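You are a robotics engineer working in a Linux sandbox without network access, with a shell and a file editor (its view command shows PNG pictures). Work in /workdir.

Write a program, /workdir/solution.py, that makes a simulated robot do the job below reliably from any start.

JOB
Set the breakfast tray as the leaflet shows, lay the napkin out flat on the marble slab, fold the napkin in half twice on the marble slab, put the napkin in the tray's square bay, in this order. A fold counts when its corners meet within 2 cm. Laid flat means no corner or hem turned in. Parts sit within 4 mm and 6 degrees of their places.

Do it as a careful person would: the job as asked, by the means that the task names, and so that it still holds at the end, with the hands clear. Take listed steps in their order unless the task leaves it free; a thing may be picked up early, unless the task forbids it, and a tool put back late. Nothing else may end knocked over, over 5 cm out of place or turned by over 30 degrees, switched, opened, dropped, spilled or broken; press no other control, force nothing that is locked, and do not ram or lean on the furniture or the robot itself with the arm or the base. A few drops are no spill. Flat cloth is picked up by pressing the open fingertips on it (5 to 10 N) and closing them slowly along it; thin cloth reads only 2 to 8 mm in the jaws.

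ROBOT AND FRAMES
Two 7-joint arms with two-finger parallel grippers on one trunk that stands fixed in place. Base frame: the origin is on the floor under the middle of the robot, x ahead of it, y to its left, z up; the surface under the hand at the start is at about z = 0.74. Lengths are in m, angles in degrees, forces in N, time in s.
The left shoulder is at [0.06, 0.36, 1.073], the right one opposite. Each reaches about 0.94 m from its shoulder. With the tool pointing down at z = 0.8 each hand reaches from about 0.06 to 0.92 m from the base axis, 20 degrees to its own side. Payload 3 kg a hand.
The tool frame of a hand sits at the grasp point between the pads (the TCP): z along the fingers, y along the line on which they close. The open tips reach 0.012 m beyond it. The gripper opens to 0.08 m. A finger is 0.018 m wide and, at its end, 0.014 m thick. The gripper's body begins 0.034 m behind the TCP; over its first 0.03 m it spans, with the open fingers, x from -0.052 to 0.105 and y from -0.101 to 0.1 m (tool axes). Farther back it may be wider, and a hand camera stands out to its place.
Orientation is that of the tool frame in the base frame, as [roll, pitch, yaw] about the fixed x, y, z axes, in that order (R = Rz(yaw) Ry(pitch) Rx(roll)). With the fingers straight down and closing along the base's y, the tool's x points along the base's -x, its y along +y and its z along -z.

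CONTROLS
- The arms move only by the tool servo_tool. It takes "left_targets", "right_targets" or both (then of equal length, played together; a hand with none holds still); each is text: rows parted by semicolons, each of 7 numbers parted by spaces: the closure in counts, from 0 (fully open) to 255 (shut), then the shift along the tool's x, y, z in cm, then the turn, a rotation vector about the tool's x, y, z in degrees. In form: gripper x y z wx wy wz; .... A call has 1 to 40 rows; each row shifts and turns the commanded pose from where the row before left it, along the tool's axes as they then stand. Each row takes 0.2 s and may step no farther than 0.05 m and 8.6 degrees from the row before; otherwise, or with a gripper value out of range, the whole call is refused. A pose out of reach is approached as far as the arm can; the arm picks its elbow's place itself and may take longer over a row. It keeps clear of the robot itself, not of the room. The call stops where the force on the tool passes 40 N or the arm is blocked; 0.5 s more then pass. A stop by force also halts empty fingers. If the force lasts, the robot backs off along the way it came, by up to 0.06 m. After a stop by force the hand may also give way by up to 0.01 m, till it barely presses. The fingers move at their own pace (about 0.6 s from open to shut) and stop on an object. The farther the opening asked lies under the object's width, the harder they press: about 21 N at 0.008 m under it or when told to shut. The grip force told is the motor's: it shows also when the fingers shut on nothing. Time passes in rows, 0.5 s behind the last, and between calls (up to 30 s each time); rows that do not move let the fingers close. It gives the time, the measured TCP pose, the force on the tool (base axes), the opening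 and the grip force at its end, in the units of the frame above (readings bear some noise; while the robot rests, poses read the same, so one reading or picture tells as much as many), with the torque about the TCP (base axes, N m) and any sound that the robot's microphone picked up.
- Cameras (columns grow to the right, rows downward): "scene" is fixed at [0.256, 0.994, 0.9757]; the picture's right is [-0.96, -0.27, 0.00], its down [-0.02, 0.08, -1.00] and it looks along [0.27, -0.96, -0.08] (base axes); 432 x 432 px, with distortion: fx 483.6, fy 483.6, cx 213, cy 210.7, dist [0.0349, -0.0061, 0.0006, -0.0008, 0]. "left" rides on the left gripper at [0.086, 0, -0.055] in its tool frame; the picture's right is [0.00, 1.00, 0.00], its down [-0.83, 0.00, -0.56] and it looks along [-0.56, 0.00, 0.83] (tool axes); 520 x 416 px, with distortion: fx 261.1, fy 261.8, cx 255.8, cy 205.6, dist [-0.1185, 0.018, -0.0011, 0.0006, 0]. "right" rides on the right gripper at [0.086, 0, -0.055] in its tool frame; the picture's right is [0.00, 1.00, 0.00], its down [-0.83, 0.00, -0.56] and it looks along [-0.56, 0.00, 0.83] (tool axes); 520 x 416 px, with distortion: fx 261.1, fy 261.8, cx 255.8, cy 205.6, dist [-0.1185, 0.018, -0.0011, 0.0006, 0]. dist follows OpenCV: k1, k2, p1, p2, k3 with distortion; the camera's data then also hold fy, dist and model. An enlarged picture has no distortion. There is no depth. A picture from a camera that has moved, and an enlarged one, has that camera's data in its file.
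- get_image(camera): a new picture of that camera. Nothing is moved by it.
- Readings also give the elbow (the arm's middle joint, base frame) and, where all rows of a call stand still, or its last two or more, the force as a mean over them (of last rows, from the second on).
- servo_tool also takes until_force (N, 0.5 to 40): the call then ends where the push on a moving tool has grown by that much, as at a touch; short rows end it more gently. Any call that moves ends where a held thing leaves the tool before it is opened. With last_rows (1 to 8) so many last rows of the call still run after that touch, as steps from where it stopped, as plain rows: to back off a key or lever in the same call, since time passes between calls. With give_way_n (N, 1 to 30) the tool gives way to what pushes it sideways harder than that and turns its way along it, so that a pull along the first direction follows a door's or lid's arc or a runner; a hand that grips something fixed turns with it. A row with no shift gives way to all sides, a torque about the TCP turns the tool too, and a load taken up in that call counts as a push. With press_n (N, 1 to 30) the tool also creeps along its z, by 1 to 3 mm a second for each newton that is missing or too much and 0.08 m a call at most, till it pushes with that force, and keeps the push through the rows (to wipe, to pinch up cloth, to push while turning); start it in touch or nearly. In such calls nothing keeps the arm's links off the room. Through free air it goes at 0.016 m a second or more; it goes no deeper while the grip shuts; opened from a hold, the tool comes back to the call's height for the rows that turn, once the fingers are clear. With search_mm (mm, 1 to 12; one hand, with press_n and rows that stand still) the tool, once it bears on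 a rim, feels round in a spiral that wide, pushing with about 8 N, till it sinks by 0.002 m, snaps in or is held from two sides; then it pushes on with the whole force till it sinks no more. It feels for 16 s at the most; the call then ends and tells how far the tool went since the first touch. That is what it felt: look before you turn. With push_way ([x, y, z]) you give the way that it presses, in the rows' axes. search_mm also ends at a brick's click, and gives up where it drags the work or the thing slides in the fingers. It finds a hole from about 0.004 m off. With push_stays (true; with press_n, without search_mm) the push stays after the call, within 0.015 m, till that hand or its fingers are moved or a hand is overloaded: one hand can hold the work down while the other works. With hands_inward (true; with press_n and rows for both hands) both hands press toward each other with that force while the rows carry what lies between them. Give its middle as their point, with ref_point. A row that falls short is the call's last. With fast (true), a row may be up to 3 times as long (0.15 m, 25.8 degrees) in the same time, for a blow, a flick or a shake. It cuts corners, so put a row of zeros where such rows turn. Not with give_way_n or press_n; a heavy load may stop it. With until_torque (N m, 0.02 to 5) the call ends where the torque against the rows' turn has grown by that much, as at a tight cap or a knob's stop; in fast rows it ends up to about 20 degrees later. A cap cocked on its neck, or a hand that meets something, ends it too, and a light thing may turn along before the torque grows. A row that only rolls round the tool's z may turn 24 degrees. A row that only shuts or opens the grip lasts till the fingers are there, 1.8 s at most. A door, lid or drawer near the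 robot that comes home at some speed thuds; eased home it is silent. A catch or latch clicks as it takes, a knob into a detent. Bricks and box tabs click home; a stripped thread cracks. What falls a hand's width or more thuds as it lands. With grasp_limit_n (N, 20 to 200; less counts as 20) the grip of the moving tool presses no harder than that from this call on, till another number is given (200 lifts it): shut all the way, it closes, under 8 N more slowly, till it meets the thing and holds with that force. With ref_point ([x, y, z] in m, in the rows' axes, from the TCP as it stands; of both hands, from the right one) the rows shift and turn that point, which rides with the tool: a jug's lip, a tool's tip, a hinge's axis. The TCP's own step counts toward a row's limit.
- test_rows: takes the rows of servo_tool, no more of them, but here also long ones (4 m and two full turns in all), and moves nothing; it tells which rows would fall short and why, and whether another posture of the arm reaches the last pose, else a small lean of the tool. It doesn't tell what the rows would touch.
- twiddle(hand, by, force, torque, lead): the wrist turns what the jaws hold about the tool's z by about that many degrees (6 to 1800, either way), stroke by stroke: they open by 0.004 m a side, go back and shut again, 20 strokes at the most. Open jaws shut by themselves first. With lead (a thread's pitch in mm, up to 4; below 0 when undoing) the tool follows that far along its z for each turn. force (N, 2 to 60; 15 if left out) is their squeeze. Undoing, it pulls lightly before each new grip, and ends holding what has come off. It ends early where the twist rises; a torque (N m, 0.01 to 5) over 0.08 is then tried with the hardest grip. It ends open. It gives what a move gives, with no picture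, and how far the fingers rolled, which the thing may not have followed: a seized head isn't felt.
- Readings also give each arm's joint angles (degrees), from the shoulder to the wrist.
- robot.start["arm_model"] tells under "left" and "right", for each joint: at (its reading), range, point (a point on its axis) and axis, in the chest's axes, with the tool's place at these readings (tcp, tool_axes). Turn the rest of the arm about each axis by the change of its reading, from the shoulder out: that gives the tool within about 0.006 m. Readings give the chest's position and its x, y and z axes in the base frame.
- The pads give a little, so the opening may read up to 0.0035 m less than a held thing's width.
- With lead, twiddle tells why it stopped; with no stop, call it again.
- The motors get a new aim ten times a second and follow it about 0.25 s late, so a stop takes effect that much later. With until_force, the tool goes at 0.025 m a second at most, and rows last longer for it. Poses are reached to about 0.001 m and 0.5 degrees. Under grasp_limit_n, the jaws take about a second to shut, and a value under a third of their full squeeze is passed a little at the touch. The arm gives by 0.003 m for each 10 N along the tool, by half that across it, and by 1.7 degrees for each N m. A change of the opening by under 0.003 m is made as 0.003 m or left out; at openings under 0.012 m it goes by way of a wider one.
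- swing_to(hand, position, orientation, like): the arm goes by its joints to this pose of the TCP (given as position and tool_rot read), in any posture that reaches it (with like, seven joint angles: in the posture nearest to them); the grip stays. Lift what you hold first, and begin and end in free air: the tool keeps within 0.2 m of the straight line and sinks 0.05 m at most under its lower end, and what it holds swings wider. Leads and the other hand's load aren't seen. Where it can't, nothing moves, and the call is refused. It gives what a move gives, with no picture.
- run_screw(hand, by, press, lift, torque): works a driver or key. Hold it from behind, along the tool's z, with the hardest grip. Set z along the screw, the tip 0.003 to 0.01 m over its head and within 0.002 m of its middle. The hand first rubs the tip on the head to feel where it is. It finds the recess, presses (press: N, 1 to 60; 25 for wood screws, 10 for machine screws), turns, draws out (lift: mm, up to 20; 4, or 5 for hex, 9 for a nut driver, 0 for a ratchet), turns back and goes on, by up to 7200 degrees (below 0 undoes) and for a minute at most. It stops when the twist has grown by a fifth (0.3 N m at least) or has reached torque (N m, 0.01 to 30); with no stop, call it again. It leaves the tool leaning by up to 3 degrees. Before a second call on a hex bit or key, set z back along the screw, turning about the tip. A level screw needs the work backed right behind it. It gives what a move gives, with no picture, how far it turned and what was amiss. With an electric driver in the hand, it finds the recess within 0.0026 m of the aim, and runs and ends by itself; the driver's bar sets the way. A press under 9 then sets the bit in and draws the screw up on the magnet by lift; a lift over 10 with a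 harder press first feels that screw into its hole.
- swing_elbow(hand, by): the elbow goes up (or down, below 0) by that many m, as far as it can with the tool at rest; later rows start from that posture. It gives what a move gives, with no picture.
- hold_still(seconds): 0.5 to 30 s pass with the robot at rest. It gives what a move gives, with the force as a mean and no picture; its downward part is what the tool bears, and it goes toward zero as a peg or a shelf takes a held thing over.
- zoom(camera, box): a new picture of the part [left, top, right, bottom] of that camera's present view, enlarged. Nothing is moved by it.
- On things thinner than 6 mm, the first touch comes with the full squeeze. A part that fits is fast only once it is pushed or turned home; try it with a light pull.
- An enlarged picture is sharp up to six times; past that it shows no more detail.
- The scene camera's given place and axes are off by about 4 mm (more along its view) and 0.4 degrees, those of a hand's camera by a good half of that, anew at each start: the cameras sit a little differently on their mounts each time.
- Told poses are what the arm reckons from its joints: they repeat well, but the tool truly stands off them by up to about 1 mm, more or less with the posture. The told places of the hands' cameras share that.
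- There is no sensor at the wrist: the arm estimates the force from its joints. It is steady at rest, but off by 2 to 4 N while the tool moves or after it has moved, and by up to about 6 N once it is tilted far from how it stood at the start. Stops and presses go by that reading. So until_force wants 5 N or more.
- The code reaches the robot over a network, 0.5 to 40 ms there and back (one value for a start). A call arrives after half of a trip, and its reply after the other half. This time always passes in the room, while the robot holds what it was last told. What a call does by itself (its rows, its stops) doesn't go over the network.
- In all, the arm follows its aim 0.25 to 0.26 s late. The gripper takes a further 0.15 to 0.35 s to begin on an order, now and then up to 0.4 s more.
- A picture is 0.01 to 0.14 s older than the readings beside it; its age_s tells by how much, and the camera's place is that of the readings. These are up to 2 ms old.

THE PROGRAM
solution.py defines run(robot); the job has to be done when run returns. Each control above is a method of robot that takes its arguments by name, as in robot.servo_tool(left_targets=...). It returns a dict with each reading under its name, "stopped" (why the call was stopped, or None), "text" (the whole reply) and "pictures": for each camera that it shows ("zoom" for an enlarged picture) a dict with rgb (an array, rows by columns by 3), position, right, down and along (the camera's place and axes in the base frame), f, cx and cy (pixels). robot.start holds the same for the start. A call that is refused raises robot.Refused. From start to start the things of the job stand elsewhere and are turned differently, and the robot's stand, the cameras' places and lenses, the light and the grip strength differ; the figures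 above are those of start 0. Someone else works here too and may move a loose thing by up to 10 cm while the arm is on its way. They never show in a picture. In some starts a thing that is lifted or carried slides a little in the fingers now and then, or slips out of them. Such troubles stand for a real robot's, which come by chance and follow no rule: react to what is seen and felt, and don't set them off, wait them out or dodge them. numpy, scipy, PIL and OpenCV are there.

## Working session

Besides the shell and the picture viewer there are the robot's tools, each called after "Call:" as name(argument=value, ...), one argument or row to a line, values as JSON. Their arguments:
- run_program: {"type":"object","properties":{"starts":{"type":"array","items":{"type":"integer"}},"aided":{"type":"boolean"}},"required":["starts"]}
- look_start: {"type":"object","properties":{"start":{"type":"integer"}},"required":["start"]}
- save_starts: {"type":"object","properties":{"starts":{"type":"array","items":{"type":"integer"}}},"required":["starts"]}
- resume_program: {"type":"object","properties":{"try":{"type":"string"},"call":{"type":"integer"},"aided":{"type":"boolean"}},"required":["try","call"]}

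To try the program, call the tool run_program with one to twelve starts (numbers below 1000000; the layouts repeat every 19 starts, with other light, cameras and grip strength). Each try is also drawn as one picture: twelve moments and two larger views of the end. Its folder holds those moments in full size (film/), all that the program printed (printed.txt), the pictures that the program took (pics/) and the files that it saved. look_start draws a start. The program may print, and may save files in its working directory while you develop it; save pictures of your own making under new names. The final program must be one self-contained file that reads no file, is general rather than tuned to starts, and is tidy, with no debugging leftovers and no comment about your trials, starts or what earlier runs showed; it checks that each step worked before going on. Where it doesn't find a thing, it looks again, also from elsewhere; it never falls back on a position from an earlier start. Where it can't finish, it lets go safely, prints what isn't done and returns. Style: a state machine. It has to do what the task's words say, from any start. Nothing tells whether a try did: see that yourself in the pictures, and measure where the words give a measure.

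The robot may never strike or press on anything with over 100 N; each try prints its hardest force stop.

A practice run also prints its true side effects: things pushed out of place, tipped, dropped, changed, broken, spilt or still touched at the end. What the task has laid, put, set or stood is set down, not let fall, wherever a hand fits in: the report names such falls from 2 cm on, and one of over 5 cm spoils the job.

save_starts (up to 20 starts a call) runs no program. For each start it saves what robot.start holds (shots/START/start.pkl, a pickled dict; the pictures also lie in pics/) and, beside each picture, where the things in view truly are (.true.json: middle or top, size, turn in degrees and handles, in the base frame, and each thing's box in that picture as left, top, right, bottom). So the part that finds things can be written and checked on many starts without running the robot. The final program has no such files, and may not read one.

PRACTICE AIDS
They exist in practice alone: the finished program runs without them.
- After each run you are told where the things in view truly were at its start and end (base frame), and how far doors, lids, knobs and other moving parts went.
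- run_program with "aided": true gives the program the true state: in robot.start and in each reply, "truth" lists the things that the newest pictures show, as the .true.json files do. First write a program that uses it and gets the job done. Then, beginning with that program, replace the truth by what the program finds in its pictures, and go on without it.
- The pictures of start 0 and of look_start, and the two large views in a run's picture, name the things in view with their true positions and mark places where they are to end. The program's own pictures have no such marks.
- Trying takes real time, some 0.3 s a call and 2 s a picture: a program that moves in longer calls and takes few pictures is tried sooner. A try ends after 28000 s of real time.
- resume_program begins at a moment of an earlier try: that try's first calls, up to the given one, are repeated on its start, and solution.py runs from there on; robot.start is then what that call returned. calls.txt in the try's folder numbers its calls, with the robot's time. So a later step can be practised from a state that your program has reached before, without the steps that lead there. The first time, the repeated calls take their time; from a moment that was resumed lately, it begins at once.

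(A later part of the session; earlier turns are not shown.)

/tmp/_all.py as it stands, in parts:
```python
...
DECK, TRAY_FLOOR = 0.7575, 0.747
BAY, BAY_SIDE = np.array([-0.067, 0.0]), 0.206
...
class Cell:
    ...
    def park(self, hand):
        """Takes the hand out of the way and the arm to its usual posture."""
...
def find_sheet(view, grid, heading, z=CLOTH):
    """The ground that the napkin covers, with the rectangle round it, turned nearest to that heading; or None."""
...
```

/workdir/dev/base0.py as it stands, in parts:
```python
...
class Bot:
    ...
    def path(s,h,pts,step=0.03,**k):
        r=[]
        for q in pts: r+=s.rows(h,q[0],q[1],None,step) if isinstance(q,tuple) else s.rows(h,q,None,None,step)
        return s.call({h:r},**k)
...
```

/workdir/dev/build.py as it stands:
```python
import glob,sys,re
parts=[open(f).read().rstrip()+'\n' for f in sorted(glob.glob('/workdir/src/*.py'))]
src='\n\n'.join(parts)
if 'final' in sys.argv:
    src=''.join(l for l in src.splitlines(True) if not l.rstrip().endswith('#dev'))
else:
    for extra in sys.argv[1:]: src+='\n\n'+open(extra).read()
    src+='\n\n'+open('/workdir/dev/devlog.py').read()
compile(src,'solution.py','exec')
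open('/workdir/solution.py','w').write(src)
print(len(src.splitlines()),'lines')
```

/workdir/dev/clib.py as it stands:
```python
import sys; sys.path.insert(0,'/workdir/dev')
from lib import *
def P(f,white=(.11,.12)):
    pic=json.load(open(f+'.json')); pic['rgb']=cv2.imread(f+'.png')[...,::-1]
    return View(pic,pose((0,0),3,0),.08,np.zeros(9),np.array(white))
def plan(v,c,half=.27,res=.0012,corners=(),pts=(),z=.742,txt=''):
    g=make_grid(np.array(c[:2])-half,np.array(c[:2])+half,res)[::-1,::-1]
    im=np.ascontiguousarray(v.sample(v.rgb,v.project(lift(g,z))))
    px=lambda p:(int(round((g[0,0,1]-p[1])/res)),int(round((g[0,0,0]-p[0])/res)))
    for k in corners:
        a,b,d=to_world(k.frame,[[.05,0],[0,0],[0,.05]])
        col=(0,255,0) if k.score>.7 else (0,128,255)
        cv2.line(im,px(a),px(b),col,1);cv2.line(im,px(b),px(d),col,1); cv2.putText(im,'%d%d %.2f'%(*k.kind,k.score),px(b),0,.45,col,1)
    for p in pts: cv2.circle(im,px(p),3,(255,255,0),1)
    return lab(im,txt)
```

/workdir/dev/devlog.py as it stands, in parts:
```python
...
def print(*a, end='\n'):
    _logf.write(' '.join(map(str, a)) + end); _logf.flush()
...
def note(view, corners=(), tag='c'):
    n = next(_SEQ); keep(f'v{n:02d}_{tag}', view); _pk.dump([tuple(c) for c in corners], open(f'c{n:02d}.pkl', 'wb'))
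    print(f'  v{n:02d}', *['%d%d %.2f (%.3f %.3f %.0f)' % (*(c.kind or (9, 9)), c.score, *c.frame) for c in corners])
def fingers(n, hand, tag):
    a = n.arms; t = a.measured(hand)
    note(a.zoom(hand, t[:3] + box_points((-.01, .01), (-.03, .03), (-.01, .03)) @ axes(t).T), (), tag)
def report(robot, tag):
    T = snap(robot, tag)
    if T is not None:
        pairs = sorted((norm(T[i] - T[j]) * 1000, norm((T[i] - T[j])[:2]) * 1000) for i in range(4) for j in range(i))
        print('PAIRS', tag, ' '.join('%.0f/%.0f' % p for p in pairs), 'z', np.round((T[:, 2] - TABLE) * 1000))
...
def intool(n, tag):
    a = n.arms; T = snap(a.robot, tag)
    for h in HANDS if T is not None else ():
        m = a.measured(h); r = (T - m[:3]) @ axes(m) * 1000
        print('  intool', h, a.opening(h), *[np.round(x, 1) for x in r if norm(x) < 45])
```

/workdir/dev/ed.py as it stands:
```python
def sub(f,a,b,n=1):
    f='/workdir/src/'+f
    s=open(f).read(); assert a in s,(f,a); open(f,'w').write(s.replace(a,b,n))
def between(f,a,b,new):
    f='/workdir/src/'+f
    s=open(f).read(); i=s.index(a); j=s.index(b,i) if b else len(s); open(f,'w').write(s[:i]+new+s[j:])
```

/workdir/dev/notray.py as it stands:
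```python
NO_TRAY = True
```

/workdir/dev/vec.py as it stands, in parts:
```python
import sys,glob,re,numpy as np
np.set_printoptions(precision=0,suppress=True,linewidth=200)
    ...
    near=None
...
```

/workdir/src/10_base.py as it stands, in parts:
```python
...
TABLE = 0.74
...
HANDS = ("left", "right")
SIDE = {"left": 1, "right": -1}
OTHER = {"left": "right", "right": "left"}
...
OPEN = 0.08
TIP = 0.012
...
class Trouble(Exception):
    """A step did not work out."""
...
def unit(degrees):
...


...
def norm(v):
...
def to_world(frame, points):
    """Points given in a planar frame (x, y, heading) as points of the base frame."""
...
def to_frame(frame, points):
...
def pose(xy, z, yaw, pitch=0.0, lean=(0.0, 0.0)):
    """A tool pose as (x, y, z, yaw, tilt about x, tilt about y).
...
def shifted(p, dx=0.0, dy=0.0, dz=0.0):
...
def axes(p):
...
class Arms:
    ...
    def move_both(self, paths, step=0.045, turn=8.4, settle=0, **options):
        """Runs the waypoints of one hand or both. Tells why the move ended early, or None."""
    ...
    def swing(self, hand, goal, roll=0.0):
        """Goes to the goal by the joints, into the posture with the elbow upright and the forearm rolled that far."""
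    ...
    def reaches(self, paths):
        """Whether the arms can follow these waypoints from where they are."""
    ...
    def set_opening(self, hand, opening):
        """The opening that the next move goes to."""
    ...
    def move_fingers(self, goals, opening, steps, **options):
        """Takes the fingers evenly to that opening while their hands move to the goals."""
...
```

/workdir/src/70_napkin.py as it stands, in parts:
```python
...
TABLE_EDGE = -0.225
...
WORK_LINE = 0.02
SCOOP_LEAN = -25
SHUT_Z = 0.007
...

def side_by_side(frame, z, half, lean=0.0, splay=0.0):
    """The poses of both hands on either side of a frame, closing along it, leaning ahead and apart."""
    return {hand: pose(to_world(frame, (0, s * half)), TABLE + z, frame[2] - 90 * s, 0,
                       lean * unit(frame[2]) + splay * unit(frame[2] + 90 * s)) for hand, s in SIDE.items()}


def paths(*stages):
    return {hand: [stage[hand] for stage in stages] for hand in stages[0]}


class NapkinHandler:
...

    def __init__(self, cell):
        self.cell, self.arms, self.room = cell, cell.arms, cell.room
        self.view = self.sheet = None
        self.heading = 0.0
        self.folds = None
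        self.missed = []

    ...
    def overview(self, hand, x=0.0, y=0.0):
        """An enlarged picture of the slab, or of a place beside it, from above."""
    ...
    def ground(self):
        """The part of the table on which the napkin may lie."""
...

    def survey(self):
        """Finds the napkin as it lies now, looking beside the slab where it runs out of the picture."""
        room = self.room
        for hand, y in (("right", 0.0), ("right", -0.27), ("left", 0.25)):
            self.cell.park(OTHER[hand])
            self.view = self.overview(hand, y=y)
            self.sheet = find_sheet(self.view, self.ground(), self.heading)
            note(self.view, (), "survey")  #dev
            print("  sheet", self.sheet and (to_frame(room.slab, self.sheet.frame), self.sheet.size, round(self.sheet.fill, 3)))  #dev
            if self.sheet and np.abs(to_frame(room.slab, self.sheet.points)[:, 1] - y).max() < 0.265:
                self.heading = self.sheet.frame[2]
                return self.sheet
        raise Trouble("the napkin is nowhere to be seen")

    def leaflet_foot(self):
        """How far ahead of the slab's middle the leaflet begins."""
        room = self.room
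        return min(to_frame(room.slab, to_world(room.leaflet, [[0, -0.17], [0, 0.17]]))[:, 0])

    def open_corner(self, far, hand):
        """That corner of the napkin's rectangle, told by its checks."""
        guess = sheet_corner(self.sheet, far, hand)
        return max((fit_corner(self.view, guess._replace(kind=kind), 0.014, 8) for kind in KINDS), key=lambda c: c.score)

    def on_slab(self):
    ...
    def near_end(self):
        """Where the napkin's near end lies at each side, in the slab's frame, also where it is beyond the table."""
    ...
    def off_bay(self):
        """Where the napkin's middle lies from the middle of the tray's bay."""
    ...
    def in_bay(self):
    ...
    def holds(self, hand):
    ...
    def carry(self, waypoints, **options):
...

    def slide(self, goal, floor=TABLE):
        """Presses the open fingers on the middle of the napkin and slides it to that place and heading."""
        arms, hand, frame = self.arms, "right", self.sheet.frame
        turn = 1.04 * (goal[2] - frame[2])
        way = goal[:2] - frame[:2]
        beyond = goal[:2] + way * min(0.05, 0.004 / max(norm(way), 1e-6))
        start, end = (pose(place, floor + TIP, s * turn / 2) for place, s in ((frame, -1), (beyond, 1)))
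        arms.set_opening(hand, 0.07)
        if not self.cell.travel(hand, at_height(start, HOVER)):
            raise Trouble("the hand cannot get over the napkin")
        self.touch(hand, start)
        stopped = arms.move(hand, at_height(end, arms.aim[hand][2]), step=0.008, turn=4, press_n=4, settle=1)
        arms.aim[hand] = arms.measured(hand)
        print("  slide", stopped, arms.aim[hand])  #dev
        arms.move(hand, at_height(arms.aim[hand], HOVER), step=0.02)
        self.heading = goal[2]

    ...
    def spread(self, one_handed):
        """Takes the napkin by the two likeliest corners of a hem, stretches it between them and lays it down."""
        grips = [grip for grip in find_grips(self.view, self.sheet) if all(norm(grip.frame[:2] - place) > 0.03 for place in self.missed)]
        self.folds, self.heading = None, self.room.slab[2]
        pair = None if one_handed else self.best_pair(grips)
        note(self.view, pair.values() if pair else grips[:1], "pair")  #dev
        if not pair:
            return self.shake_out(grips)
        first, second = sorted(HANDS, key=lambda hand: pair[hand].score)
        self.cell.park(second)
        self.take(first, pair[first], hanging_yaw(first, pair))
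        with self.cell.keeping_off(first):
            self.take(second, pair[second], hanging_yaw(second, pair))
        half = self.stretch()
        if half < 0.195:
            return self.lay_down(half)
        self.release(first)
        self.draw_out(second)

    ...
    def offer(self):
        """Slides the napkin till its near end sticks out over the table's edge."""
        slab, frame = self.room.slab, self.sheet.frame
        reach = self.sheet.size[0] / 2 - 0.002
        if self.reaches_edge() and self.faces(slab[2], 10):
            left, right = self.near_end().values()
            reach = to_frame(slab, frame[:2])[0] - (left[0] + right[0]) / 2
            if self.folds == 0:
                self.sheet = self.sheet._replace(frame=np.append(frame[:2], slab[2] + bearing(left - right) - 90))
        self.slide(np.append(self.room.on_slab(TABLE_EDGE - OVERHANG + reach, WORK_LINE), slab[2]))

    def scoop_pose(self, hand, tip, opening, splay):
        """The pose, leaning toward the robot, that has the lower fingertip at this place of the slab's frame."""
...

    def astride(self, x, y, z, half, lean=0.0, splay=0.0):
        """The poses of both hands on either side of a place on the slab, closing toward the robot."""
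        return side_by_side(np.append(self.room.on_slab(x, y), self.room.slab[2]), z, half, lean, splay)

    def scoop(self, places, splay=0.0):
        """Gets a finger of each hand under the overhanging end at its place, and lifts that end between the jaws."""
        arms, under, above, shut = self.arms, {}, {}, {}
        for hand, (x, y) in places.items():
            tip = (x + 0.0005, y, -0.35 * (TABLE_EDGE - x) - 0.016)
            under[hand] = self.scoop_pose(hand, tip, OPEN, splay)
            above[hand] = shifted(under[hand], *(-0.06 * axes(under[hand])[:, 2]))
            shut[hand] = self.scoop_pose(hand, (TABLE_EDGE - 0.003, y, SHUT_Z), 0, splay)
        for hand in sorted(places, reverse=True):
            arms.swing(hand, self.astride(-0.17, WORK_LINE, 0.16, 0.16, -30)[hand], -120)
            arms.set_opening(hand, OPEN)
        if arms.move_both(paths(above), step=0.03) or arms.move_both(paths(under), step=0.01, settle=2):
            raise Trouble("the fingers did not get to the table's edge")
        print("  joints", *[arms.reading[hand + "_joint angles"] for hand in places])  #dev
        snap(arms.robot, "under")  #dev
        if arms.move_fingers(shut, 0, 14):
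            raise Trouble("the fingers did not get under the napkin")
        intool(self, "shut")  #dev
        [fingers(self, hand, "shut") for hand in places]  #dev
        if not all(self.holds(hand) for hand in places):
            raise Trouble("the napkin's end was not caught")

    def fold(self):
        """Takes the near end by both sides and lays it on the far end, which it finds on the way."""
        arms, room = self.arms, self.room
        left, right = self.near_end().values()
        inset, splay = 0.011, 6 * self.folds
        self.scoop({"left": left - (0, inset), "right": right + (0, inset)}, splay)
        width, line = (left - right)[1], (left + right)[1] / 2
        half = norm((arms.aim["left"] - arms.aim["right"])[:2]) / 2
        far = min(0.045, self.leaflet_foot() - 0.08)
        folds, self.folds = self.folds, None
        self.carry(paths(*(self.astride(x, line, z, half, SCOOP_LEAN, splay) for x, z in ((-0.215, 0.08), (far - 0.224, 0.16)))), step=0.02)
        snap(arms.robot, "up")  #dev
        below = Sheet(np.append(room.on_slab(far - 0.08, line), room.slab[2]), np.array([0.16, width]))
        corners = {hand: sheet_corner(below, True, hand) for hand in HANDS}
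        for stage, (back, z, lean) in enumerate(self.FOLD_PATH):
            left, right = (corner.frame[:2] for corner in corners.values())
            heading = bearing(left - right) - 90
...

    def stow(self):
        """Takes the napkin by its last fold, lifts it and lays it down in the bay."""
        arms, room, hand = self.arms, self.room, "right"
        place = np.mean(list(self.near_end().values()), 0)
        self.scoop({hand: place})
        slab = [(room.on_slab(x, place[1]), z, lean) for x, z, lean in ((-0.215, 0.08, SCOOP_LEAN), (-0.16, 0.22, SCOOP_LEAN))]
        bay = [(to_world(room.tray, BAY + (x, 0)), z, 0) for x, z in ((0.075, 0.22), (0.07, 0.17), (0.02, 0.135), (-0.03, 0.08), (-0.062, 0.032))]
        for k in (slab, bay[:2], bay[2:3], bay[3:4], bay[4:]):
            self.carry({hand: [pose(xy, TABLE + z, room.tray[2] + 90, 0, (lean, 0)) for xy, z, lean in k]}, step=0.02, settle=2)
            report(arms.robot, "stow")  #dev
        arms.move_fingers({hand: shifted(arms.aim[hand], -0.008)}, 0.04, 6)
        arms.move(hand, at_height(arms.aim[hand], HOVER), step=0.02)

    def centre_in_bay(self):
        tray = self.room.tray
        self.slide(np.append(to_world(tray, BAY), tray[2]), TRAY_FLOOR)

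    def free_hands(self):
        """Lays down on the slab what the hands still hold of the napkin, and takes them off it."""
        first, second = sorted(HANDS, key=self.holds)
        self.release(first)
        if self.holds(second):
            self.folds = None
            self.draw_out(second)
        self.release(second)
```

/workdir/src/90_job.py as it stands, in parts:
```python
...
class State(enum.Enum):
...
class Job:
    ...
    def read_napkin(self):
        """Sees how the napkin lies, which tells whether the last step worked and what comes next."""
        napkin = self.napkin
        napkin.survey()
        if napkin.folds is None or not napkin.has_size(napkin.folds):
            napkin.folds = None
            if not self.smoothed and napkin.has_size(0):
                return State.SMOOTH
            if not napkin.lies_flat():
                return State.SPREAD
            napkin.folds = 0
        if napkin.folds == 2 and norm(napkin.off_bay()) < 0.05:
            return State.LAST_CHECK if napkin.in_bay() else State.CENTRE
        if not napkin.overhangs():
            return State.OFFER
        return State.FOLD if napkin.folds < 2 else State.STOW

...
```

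```bash
cd /workdir && cut -c1-220 runs/048_start14/log.txt | grep -v "^NAP" ; python3 dev/vec.py 048; ls runs/048_start14 | tr '\n' ' '
```

```text
BASE 016_start14 [ 0.5451 -0.0648  0.    ] [0.7175 0.0196 5.0152]
== READ_NAPKIN 750.4
  elbow right [-73.0, -32.9, 89.1, 105.8, 35.2, 87.3, 7.4] 752.8 -> [-78.5, -12.6, 104.4, 107.5, 16.8, 79.3, 20.8] 754.0 [ 0.2 -0.3  0.1 -0.1  0.   0.2]
  SWING right [ 0.5187 -0.0646  1.101  -0.1087  0.118   9.9998] [23.4, 3.5, 7.8, 108.2, 4.9, 76.8, 29.8]
  v00
  sheet (array([-0.0172,  0.0308, -2.8624]), array([0.3257, 0.3279]), np.float64(0.947))
  flat 00 0.96 [  0.3765   0.1349 -92.8624] 01 0.98 [ 0.3636 -0.1827 -0.8464] 10 0.94 [   0.6969    0.12   -181.2784] 11 0.94 [ 0.6811 -0.2046 86.4176]
== OFFER 757.7
  slide None [ 0.4613 -0.0447  0.7529  1.3997 -0.0926 -0.3024]
PAIRS OFFER0 305/305 312/312 321/321 323/323 437/437 454/454 z [ 0. -4.  5. 12.]
== READ_NAPKIN 769.4
  v02
  sheet (array([-0.069 ,  0.0228,  0.    ]), array([0.306 , 0.3255]), np.float64(0.956))
  end left [-0.239   0.1855] [-0.238   0.1853] (0, 0) 0.92
  end right [-0.239 -0.14 ] [-0.2366 -0.137 ] (0, 1) 0.9
== FOLD 773.1
  end left [-0.239   0.1855] [-0.238   0.1853] (0, 0) 0.92
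  end right [-0.239 -0.14 ] [-0.2366 -0.137 ] (0, 1) 0.9
  SWING right [  0.3743  -0.205    0.8998  90.3      0.1586 -30.2996] [18.0, -14.1, -0.9, 166.5, -100.5, 8.8, 25.2]
  SWING left [  0.3746   0.115    0.8995 -89.9732  -0.0907 -30.    ] [75.6, -10.1, -41.4, 159.7, -86.4, 22.6, 24.0]
  joints [67.1, 25.7, -24.7, 144.6, -128.3, 9.4, 83.9] [23.2, 19.6, 5.4, 153.9, -138.6, 20.4, 75.8]
  intool left 0.0015 [ 8.5  0.7 -0.1]
  intool right 0.0018 [ 9.  -0.3 -3.5]
  v05
  v06
  carry (array([  0.3664,   0.1101,   0.9006, -89.9778]), 0.0015) (array([ 0.3672, -0.1904,  0.9013, 89.8221]), 0.0018) 
  carry (array([  0.4502,   0.1101,   0.8757, -89.9555]), 0.0015) (array([ 0.4508, -0.1914,  0.8754, 89.8221]), 0.0018) 
  carry (array([  0.5053,   0.1093,   0.8256, -90.1895]), 0.0015) (array([ 0.5059, -0.1912,  0.8252, 89.7793]), 0.0018) 
  v09 99 0.83 (0.607 0.111 -186)
  v10 99 0.84 (0.603 -0.204 93)
  carry (array([  0.5627,   0.1048,   0.7894, -90.8001]), 0.0015) (array([ 0.5581, -0.196 ,  0.7874, 88.6997]), 0.0018) 
  carry (array([  0.5887,   0.1043,   0.764 , -90.8   ]), 0.0015) (array([ 0.5837, -0.1975,  0.7627, 88.6997]), 0.0018) 
  intool left 0.0015 [ 8.7  1.2 -1. ] [-0.1  9.3 14. ]
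  intool right 0.0018 [ 9.5 -0.5 -3.3] [  8.9 -25.6  21.6]
  v12
  v13
  v14
  v15
PAIRS FOLD1 1/0 11/9 312/312 312/312 321/321 321/321 z [16.  4.  3. 10.]
== READ_NAPKIN 800.5
  elbow right [-5.8, 5.2, 37.8, 107.3, 2.4, 77.4, 31.5] 811.8 -> [-5.8, 5.2, 37.8, 107.3, 2.4, 77.4, 31.5] 812.6 [0. 0. 0. 0. 0. 0.]
  v17
  sheet (array([ -0.0191,   0.0191, -89.1275]), array([0.3317, 0.1632]), np.float64(0.943))
== OFFER 812.6
  slide None [ 0.4664 -0.045   0.7534 46.3     0.1446 -0.1382]
PAIRS OFFER1 2/1 13/11 309/309 310/310 320/320 321/321 z [15.  4.  3.  9.]
== READ_NAPKIN 827.3
  elbow right [-34.5, 9.1, 68.9, 108.5, -2.8, 76.6, 35.5] 831.6 -> [-34.5, 9.1, 68.9, 108.5, -2.8, 76.6, 35.5] 832.5 [-1.1  0.3 -2.6  0.1 -0.   0.1]
  SWING right [ 0.5188 -0.0652  1.1011  0.0262 -0.3015  9.9999] [22.4, 3.7, 9.0, 108.0, 4.4, 77.2, 29.9]
  v19
  sheet (array([-0.0692,  0.0198,  0.9496]), array([0.3077, 0.162 ]), np.float64(0.949))
  end left [-0.2397  0.098 ] [-0.2379  0.0955] (0, 0) 0.94
  end right [-0.237  -0.0639] [-0.2363 -0.0575] (0, 1) 0.95
== FOLD 835.0
  end left [-0.2397  0.098 ] [-0.2379  0.0955] (0, 0) 0.94
  end right [-0.237  -0.0639] [-0.2363 -0.0575] (0, 1) 0.95
  SWING right [  0.3748  -0.2054   0.9001  90.046    0.2338 -30.1997] [14.2, -14.0, 2.8, 166.3, -100.3, 7.7, 25.5]
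  SWING left [  0.3746   0.1149   0.9    -89.873   -0.0379 -30.2001] [75.9, -10.3, -41.5, 159.7, -86.6, 22.9, 24.3]
  joints [69.5, 29.7, -20.9, 135.5, -123.5, 6.8, 85.4] [24.8, 22.6, 11.4, 148.4, -137.5, 19.9, 81.0]
  intool left 0.0021 [  5.9   1.2 -11.5] [11.4  0.3  1.9]
  intool right 0.0033
  v22
  v23
  carry (array([  0.3671,   0.0208,   0.9008, -89.9458]), 0.0021) (array([ 0.3674, -0.1184,  0.9   , 89.9458]), 0.0021) 
  carry (array([  0.4509,   0.0205,   0.8784, -89.9237]), 0.0021) (array([ 0.4511, -0.118 ,  0.8776, 89.9458]), 0.0021) 
  carry (array([  0.5053,   0.0209,   0.8281, -90.1688]), 0.0021) (array([ 0.5055, -0.1187,  0.8276, 89.7001]), 0.0021) 
  v26 99 0.83 (0.600 0.038 -182)
  v27 99 0.80 (0.605 -0.117 98)
  carry (array([  0.5547,   0.0274,   0.7909, -88.5053]), 0.0021) (array([ 0.5607, -0.1121,  0.7909, 91.805 ]), 0.0021) 
  carry (array([  0.5812,   0.0279,   0.765 , -88.2103]), 0.0021) (array([ 0.5857, -0.1118,  0.7648, 91.805 ]), 0.0021) 
  intool left 0.0021 [  6.9   1.  -11.8] [14.1 22.3 15.6] [13.4 23.2 18.6] [11.2  0.2  0.8]
  intool right 0.0021
  v29
  v30
  v31
  v32
PAIRS FOLD2 2/1 4/4 5/5 9/9 10/10 14/14 z [1. 2. 1. 3.]
== READ_NAPKIN 861.8
  elbow right [-18.7, 6.5, 51.9, 107.5, 0.1, 77.1, 33.6] 873.6 -> [-18.7, 6.5, 51.9, 107.5, 0.1, 77.1, 33.6] 874.4 [ 1.3  1.7 -1.5 -0.2 -0.4  0.2]
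  SWING right [ 0.519  -0.0647  1.1015 -0.2643 -0.3487 10.2018] [25.4, 3.8, 5.8, 107.7, 4.7, 77.5, 30.1]
  v34
  sheet (array([-0.012 ,  0.0233,  2.4895]), array([0.1662, 0.1657]), np.float64(0.937))
== OFFER 876.5
  slide None [ 0.382  -0.0442  0.7543 -0.8998  0.0968 -0.2015]
PAIRS OFFER2 2/1 4/4 5/5 9/9 10/10 14/14 z [1. 2. 1. 3.]
== READ_NAPKIN 889.3
  v36
  sheet (array([-0.1508,  0.0183,  0.    ]), array([0.1425, 0.1635]), np.float64(0.945))
== STOW 893.5
  SWING right [  0.3745  -0.2049   0.8994  90.2      0.1047 -29.9998] [18.2, -14.0, -1.1, 166.6, -99.7, 8.8, 24.4]
  joints [33.1, 25.9, 12.8, 142.9, -107.0, 23.6, 58.4]
  intool left 0.0399
  intool right 0.0039
  v39
  carry (array([ 0.3845, -0.0469,  0.9614, 89.9553]), 0.0036) 
PAIRS stow 5/5 6/5 6/6 13/5 16/6 18/9 z [75. 72. 72. 87.]
  carry (array([ 0.5385, -0.4093,  0.9108, 89.8   ]), 0.0036) 
PAIRS stow 10/9 12/12 13/4 16/6 16/16 21/15 z [20. 17. 18. 32.]
  carry (array([ 0.4878, -0.4088,  0.876 , 89.8   ]), 0.0036) 
PAIRS stow 6/6 7/7 10/10 12/11 14/14 18/18 z [ 8.  8.  8. 10.]
  carry (array([ 0.4376, -0.4089,  0.8205, 89.8   ]), 0.0036) 
PAIRS stow 4/4 5/5 9/9 14/14 15/15 16/16 z [8. 8. 8. 9.]
  carry (array([ 0.4065, -0.4084,  0.7744, 89.7998]), 0.0036) 
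PAIRS stow 5/5 6/6 9/9 10/10 12/12 13/13 z [8. 8. 8. 9.]
TRAYMOVED STOW2 [0.538, -0.406, 0.756] [0.536, -0.406, 0.756]
PAIRS STOW2 5/5 7/7 8/8 11/11 11/11 13/13 z [8. 8. 8. 9.]
== READ_NAPKIN 921.5
  v46
  sheet (array([ -0.0812,  -0.2995, -18.1992]), array([0.1499, 0.0441]), np.float64(0.823))
  v47
  sheet (array([-0.1015, -0.3549, -8.5959]), array([0.1656, 0.167 ]), np.float64(0.854))
END State.SPREAD
_14 FOLD1 L (  3   9   6) R (  0   0   1) z [16.  4. 10.  3.] flat z [ 0. -4. 12.  5.]
_14 FOLD2    nr ( -1   1   1) nl (  8  -3   0) fl ( -5   1   2)
_14 STOW2    nr (  7 -11   0) nl ( 11  -1   0) fl (  7  -4   1)
c00.pkl c02.pkl c05.pkl c06.pkl c09.pkl c10.pkl c12.pkl c13.pkl c14.pkl c15.pkl c17.pkl c19.pkl c22.pkl c23.pkl c26.pkl c27.pkl c29.pkl c30.pkl c31.pkl c32.pkl c34.pkl c36.pkl c39.pkl c46.pkl c47.pkl calls.txt film film.png log.txt pics printed.txt s01_OFFER0.png s03_under.png s04_shut.png s07_up.png s08_k1.png s11_end.png s16_FOLD1.png s18_OFFER1.png s20_under.png s21_shut.png s24_up.png s25_k1.png s28_end.png s33_FOLD2.png s35_OFFER2.png s37_under.png s38_shut.png s40_stow.png s41_stow.png s42_stow.png s43_stow.png s44_stow.png s45_STOW2.png solution.py v00_survey.pkl v02_survey.pkl v05_shut.pkl v06_shut.pkl v09_k1.pkl v10_k1.pkl v12_end.pkl v13_end.pkl v14_open.pkl v15_open.pkl v17_survey.pkl v19_survey.pkl v22_shut.pkl v23_shut.pkl v26_k1.pkl v27_k1.pkl v29_end.pkl v30_end.pkl v31_open.pkl v32_open.pkl v34_survey.pkl v36_survey.pkl v39_shut.pkl v46_survey.pkl v47_survey.pkl 
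```

```bash
cd /workdir && cat dev/see.py | head -30; python3 dev/see.py 4 0.8 048_start14:s03*,s04*,s16*,s33*,s38*,s40*,s41*,s42*,s43*,s44*,s45*,v47*
```

```text
import sys; sys.path.insert(0,'/workdir/dev')
from clib import *
import re
# usage: see.py cols scale run[:glob,glob] ...   (zoomed views are drawn as plans)
cols=int(sys.argv[1]); sc=float(sys.argv[2]); ims=[]
for a in sys.argv[3:]:
    d,_,g=a.partition(':'); 
    for d in sorted(glob.glob('/workdir/runs/'+d+('*' if d.endswith('_') else ''))):
        fs=[f for gg in (g or '[sv][0-9][0-9]*_*').split(',') for f in glob.glob(f'{d}/{gg}')]
        for f in sorted(set(fs),key=lambda f:int(re.match(r'\d+',os.path.basename(f)[1:])[0])):
            n=os.path.basename(f)[:-4]
            if f.endswith('png'): im=cv2.imread(f)[...,::-1]
            else:
                v=V(d,n); cf=f'{d}/c{n[1:].split("_")[0]}.pkl'; cs=[Corner(*c) for c in pickle.load(open(cf,'rb'))] if os.path.exists(cf) else []
                im=v.rgb.copy()
                for k in cs:
                    p=np.round(v.project(lift(to_world(k.frame,[[.05,0],[0,0],[0,.05]]),CLOTH))).astype(np.int32)
                    cv2.polylines(im,[p],False,(0,255,0) if k.score>.7 else (0,128,255),1)
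                im=up(im)
            im=cv2.resize(im,(int(520*sc),int(416*sc)),interpolation=cv2.INTER_AREA)
            ims.append(lab(im,d.split('start')[-1]+' '+n))
mont(ims,cols,'/workdir/view/a.png')
```

View /workdir/view/a.png

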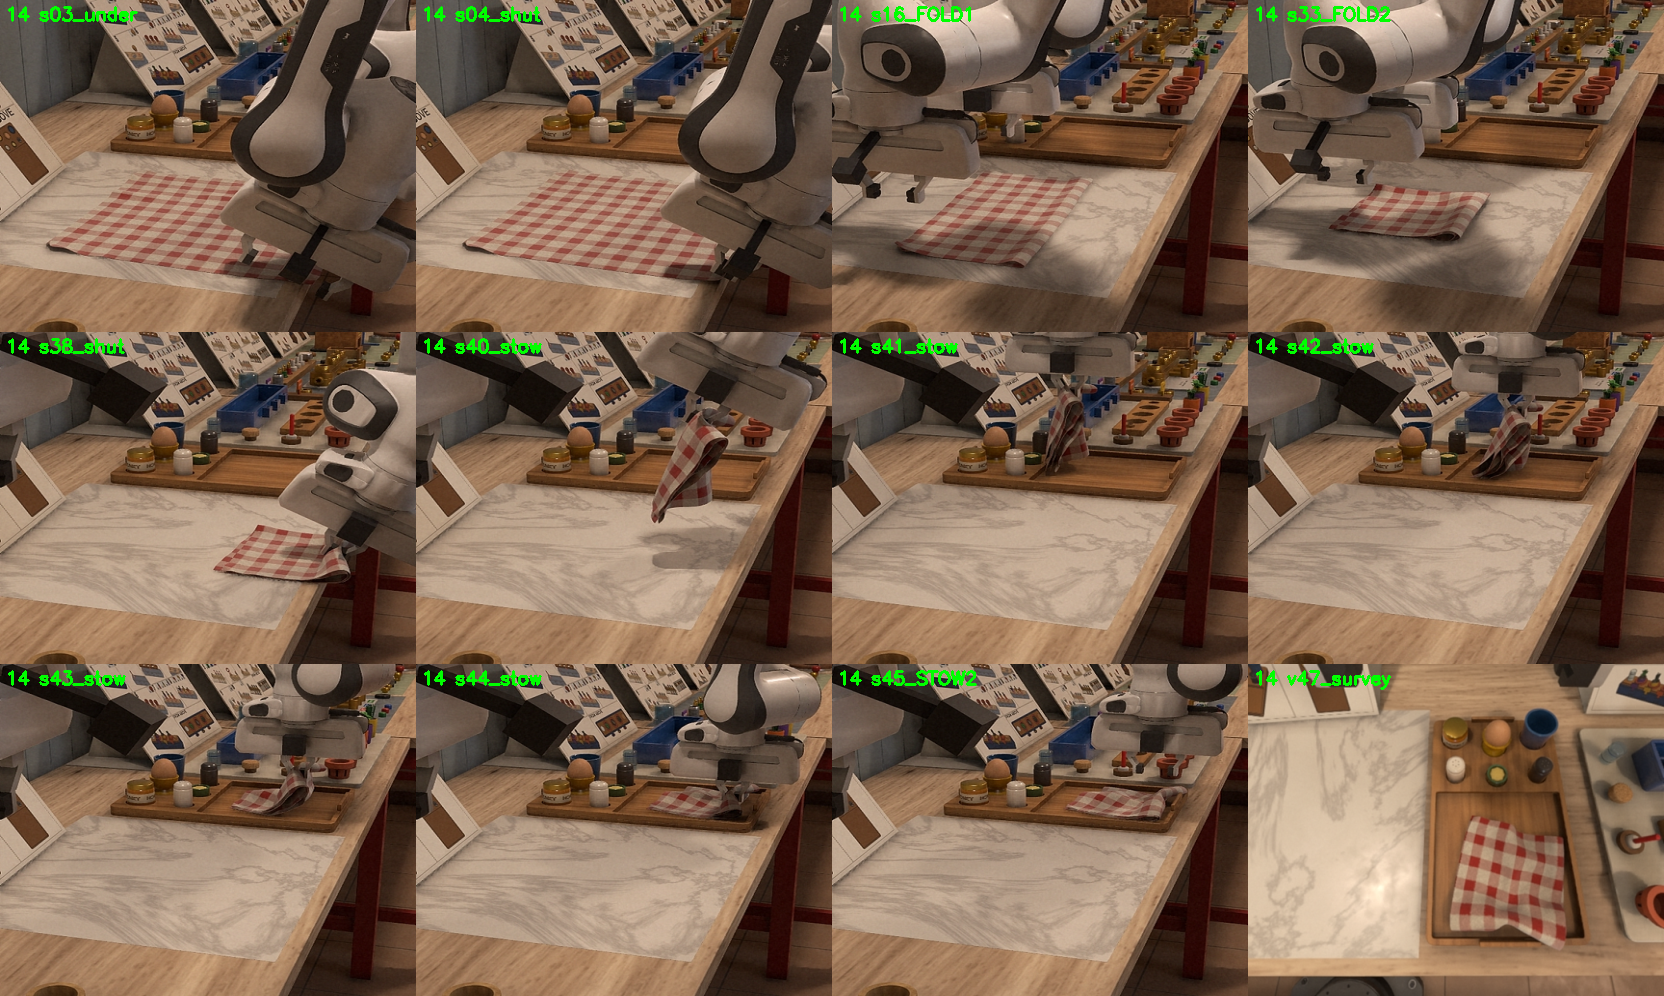

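```bash
cd /workdir && grep "^NAP stow\|^NAP STOW\|^NAP OFFER2\|^NAP shut" runs/048_start14/log.txt | cut -c1-200; grep -n "BAY\b\|BAY_SIDE =\|WELLS =" -A1 src/25_outlines.py | head -20
```

```text
NAP shut [[0.313, 0.119, 0.759], [0.311, -0.199, 0.762], [0.622, -0.21, 0.743], [0.621, 0.101, 0.752]] 0.99 0.762
NAP shut [[0.309, 0.028, 0.771], [0.62, 0.039, 0.744], [0.622, 0.039, 0.743], [0.314, 0.032, 0.758]] 0.49 0.771
NAP OFFER2 [[0.466, 0.029, 0.741], [0.457, 0.033, 0.742], [0.458, 0.032, 0.741], [0.453, 0.033, 0.743]] 0.25 0.755
NAP shut [[0.449, 0.023, 0.742], [0.442, 0.027, 0.742], [0.442, 0.026, 0.741], [0.435, 0.026, 0.743]] 0.23 0.774
NAP stow [[0.422, 0.008, 0.815], [0.423, 0.003, 0.812], [0.418, 0.004, 0.812], [0.417, 0.01, 0.827]] 0.08 0.976
NAP stow [[0.562, -0.355, 0.76], [0.557, -0.363, 0.757], [0.546, -0.358, 0.758], [0.561, -0.359, 0.772]] 0.07 0.926
NAP stow [[0.548, -0.358, 0.748], [0.541, -0.365, 0.748], [0.53, -0.356, 0.748], [0.541, -0.359, 0.75]] 0.09 0.891
NAP stow [[0.541, -0.37, 0.748], [0.534, -0.376, 0.748], [0.527, -0.363, 0.748], [0.537, -0.373, 0.749]] 0.15 0.836
NAP stow [[0.537, -0.364, 0.748], [0.532, -0.373, 0.748], [0.525, -0.362, 0.748], [0.533, -0.367, 0.749]] 0.2 0.79
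NAP STOW2 [[0.535, -0.363, 0.748], [0.531, -0.373, 0.748], [0.524, -0.362, 0.748], [0.531, -0.366, 0.749]] 0.22 0.784
6:BAY, BAY_SIDE = np.array([-0.067, 0.0]), 0.206
7:WELLS = {"egg cup": (0.1228, 0.0, 0.0225), "honey pot": (0.1388, 0.072, 0.0235), "beaker": (0.1388, -0.072, 0.0245),
8-         "salt shaker": (0.0668, 0.07, 0.0165), "butter pot": (0.0628, 0.0, 0.0185),
--
42:             line_edges(rectangle(BAY, BAY_SIDE), DARKER, 2 * gap, closed=True)]
43-    edges[0] = edges[0][np.abs(edges[0][:, 0, 0]) < 0.16]
```

```bash
cd /workdir && python3 - <<'E'
import sys; sys.path.insert(0,'dev')
from ed import *
f='70_napkin.py'
between(f,'def side_by_side(','def paths(','''def side_by_side(frame, z, half, lean=0.0, splay=(0.0, 0.0)):
    """The poses of both hands on either side of a frame, closing along it; they lean ahead, and each one outward."""
    return {hand: pose(to_world(frame, (0, s * half)), TABLE + z, frame[2] - 90 * s, 0,
                       lean * unit(frame[2]) + outward * unit(frame[2] + 90 * s))
            for (hand, s), outward in zip(SIDE.items(), splay)}


''')
sub(f,"def astride(self, x, y, z, half, lean=0.0, splay=0.0):","def astride(self, x, y, z, half, lean, splay=(0.0, 0.0)):")
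between(f,'    def scoop(self','    def fold(self','''    def scoop(self, splay):
        """Gets a finger of each hand under the overhanging end, and lifts it between the jaws.

        Gives the middle and the width of that end, and half of the span between the hands.
        """
        arms, ends, under, above, shut = self.arms, self.near_end(), {}, {}, {}
        for hand, (x, y) in ends.items():
            y -= 0.011 * SIDE[hand]
            under[hand] = self.scoop_pose(hand, (x, y, -0.35 * (TABLE_EDGE - x) - 0.016), OPEN, splay)
            above[hand] = shifted(under[hand], *(-0.06 * axes(under[hand])[:, 2]))
            shut[hand] = self.scoop_pose(hand, (TABLE_EDGE - 0.003, y, SHUT_Z), 0, splay)
        for hand in ("right", "left"):
            arms.swing(hand, self.astride(-0.17, WORK_LINE, 0.16, 0.16, -30)[hand], -120)
            arms.set_opening(hand, OPEN)
        if arms.move_both(paths(above), step=0.03) or arms.move_both(paths(under), step=0.01, settle=2):
            raise Trouble("the fingers did not get to the table's edge")
        print("  joints", *[arms.reading[hand + "_joint angles"] for hand in HANDS])  #dev
        if arms.move_fingers(shut, 0, 14):
            raise Trouble("the fingers did not get under the napkin")
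        intool(self, "shut")  #dev
        [fingers(self, hand, "shut") for hand in HANDS]  #dev
        if not all(self.holds(hand) for hand in HANDS):
            raise Trouble("the napkin's end was not caught")
        left, right = ends["left"][1], ends["right"][1]
        return (left + right) / 2, left - right, norm((arms.aim["left"] - arms.aim["right"])[:2]) / 2

''')
between(f,'        left, right = self.near_end().values()\n        inset','        far = min(0.045','''        splay = (6 * self.folds,) * 2
        line, width, half = self.scoop(splay)
''')
between(f,'    def stow(self','    def free_hands','''    def stow(self):
        """Takes the napkin by both ends of its last fold, and lays it as far into the bay as the left arm reaches."""
        arms, tray, splay = self.arms, self.room.tray, (18, -4)
        line, _, half = self.scoop(splay)
        self.carry(paths(*(self.astride(x, line, z, half, SCOOP_LEAN, splay) for x, z in ((-0.215, 0.08), (-0.15, 0.2)))), step=0.02)
        report(arms.robot, "stow")  #dev
        for aside in np.arange(0.005, 0.13, 0.015):
            way = [side_by_side(np.append(to_world(tray, BAY + (x, aside)), tray[2]), z, half, SCOOP_LEAN, splay)
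                   for x, z in self.STOW_PATH]
            if arms.reaches(paths(*way)):
                break
        print("  aside", aside)  #dev
        self.carry(paths(way[0]), step=0.02, settle=3)
        report(arms.robot, "stow")  #dev
        self.carry(paths(*way[1:]), step=0.015, settle=1)
        report(arms.robot, "stow")  #dev
        arms.move_fingers({hand: shifted(arms.aim[hand], -0.004, 0, 0.002) for hand in HANDS}, 0.025, 5)
        arms.move_both({hand: [shifted(arms.aim[hand], -0.03, 0, 0.06)] for hand in HANDS}, step=0.015)
        self.heading = tray[2]

    def centre_in_bay(self):
        """Slides the napkin to the middle of the bay, by that part of it which lies on the bay's floor."""
        tray = self.room.tray
        self.slide(np.append(to_world(tray, BAY), tray[2]), TRAY_FLOOR, (0, -min(max(self.off_bay()[1], 0), 0.055)), 90)

''')
sub(f,"\n    def __init__(self, cell):\n        self.cell, self.arms, self.room = cell, cell.arms, cell.room\n        self.view","    STOW_PATH = ((0.03, 0.2), (0.045, 0.16), (0.0, 0.125), (-0.04, 0.075), (-0.066, 0.038))\n\n    def __init__(self, cell):\n        self.cell, self.arms, self.room = cell, cell.arms, cell.room\n        self.view")
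between(f,'    def slide(self','        arms.set_opening(hand, 0.07)','''    def slide(self, goal, floor=TABLE, at=(0.0, 0.0), yaw=0.0):
        """Presses the open fingers on the napkin, at that place from its middle, and slides it to the goal frame."""
        arms, hand, frame = self.arms, "right", self.sheet.frame
        turn, way = 1.04 * (goal[2] - frame[2]), goal[:2] - frame[:2]
        beyond = to_world(goal, at) + way * 0.004 / max(norm(way), 0.08)
        start, end = (pose(place, floor + TIP, yaw + s * turn / 2) for place, s in ((to_world(frame, at), -1), (beyond, 1)))
''')
sub('90_job.py','''        if napkin.folds == 2 and norm(napkin.off_bay()) < 0.05:''','''        if napkin.folds == 2 and norm(napkin.off_bay()) < 0.16:''')
E
cat > dev/x_job2.py <<'E'
FOLDS=2
E
grep -n "^ *[0-9]* " runs/048_start14/calls.txt | sed -n '1,5p' | cut -c1-150; awk '{print}' runs/048_start14/calls.txt | cut -c1-110 | grep -n " 88[0-9]\| 89[0-4]" | head -20
```

```text
1:1 2.7 s servo_tool
2:2 5.8 s servo_tool
3:3 5.8 s get_image
4:4 7.8 s servo_tool
5:5 7.8 s get_image
598:598 880.9 s servo_tool
599:599 883.3 s servo_tool
600:600 888.0 s servo_tool
601:601 889.3 s servo_tool
602:602 889.3 s zoom
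603:603 889.4 s test_rows
604:604 893.5 s servo_tool
605:605 893.5 s zoom
```

```bash
cd /workdir && python3 - <<'E'
import sys; sys.path.insert(0,'dev')
from ed import *
f='70_napkin.py'
between(f,'    def survey(self','    def leaflet_foot','''    def survey(self):
        """Finds the napkin as it lies now, following it where it runs out of the picture."""
        room, y, elsewhere = self.room, self.expected_y, [0.0, -0.27, 0.25]
        for _ in range(6):
            hand = "left" if y > 0.05 and room.on_slab(0, y)[1] > 0.1 else "right"
            self.cell.park(OTHER[hand])
            self.view = self.overview(hand, y=y)
            self.sheet = find_sheet(self.view, self.ground(), self.heading)
            note(self.view, (), "survey")  #dev
            print("  sheet", self.sheet and (to_frame(room.slab, self.sheet.frame), self.sheet.size, round(self.sheet.fill, 3)))  #dev
            if self.sheet:
                across = to_frame(room.slab, self.sheet.points)[:, 1]
                if np.abs(across - y).max() < 0.26:
                    self.heading = self.sheet.frame[2]
                    return
                y = (across.min() + across.max()) / 2
            else:
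                elsewhere = [other for other in elsewhere if other != y]
                if not elsewhere:
                    break
                y = elsewhere[0]
        raise Trouble("the napkin is nowhere to be seen")

''')
sub(f,"        self.heading = 0.0\n        self.folds = None\n","        self.heading = self.expected_y = 0.0\n        self.folds = None\n")
sub(f,"        self.heading = tray[2]\n","        self.heading, self.expected_y = tray[2], -0.29\n")
sub(f,"        self.folds, self.heading = None, self.room.slab[2]\n","        self.folds, self.heading, self.expected_y = None, self.room.slab[2], 0.0\n")
sub('90_job.py','''        napkin.survey()
        if napkin.folds is None or''','''        napkin.survey()
        if napkin.folds == 2 and norm(napkin.off_bay()) < 0.16 and not napkin.in_bay():
            return State.CENTRE
        if napkin.folds is None or''')
sub('90_job.py','''            return State.LAST_CHECK if napkin.in_bay() else State.CENTRE''','''            return State.LAST_CHECK''')
E
python3 dev/build.py dev/notray.py
```

```text
2192 lines
```

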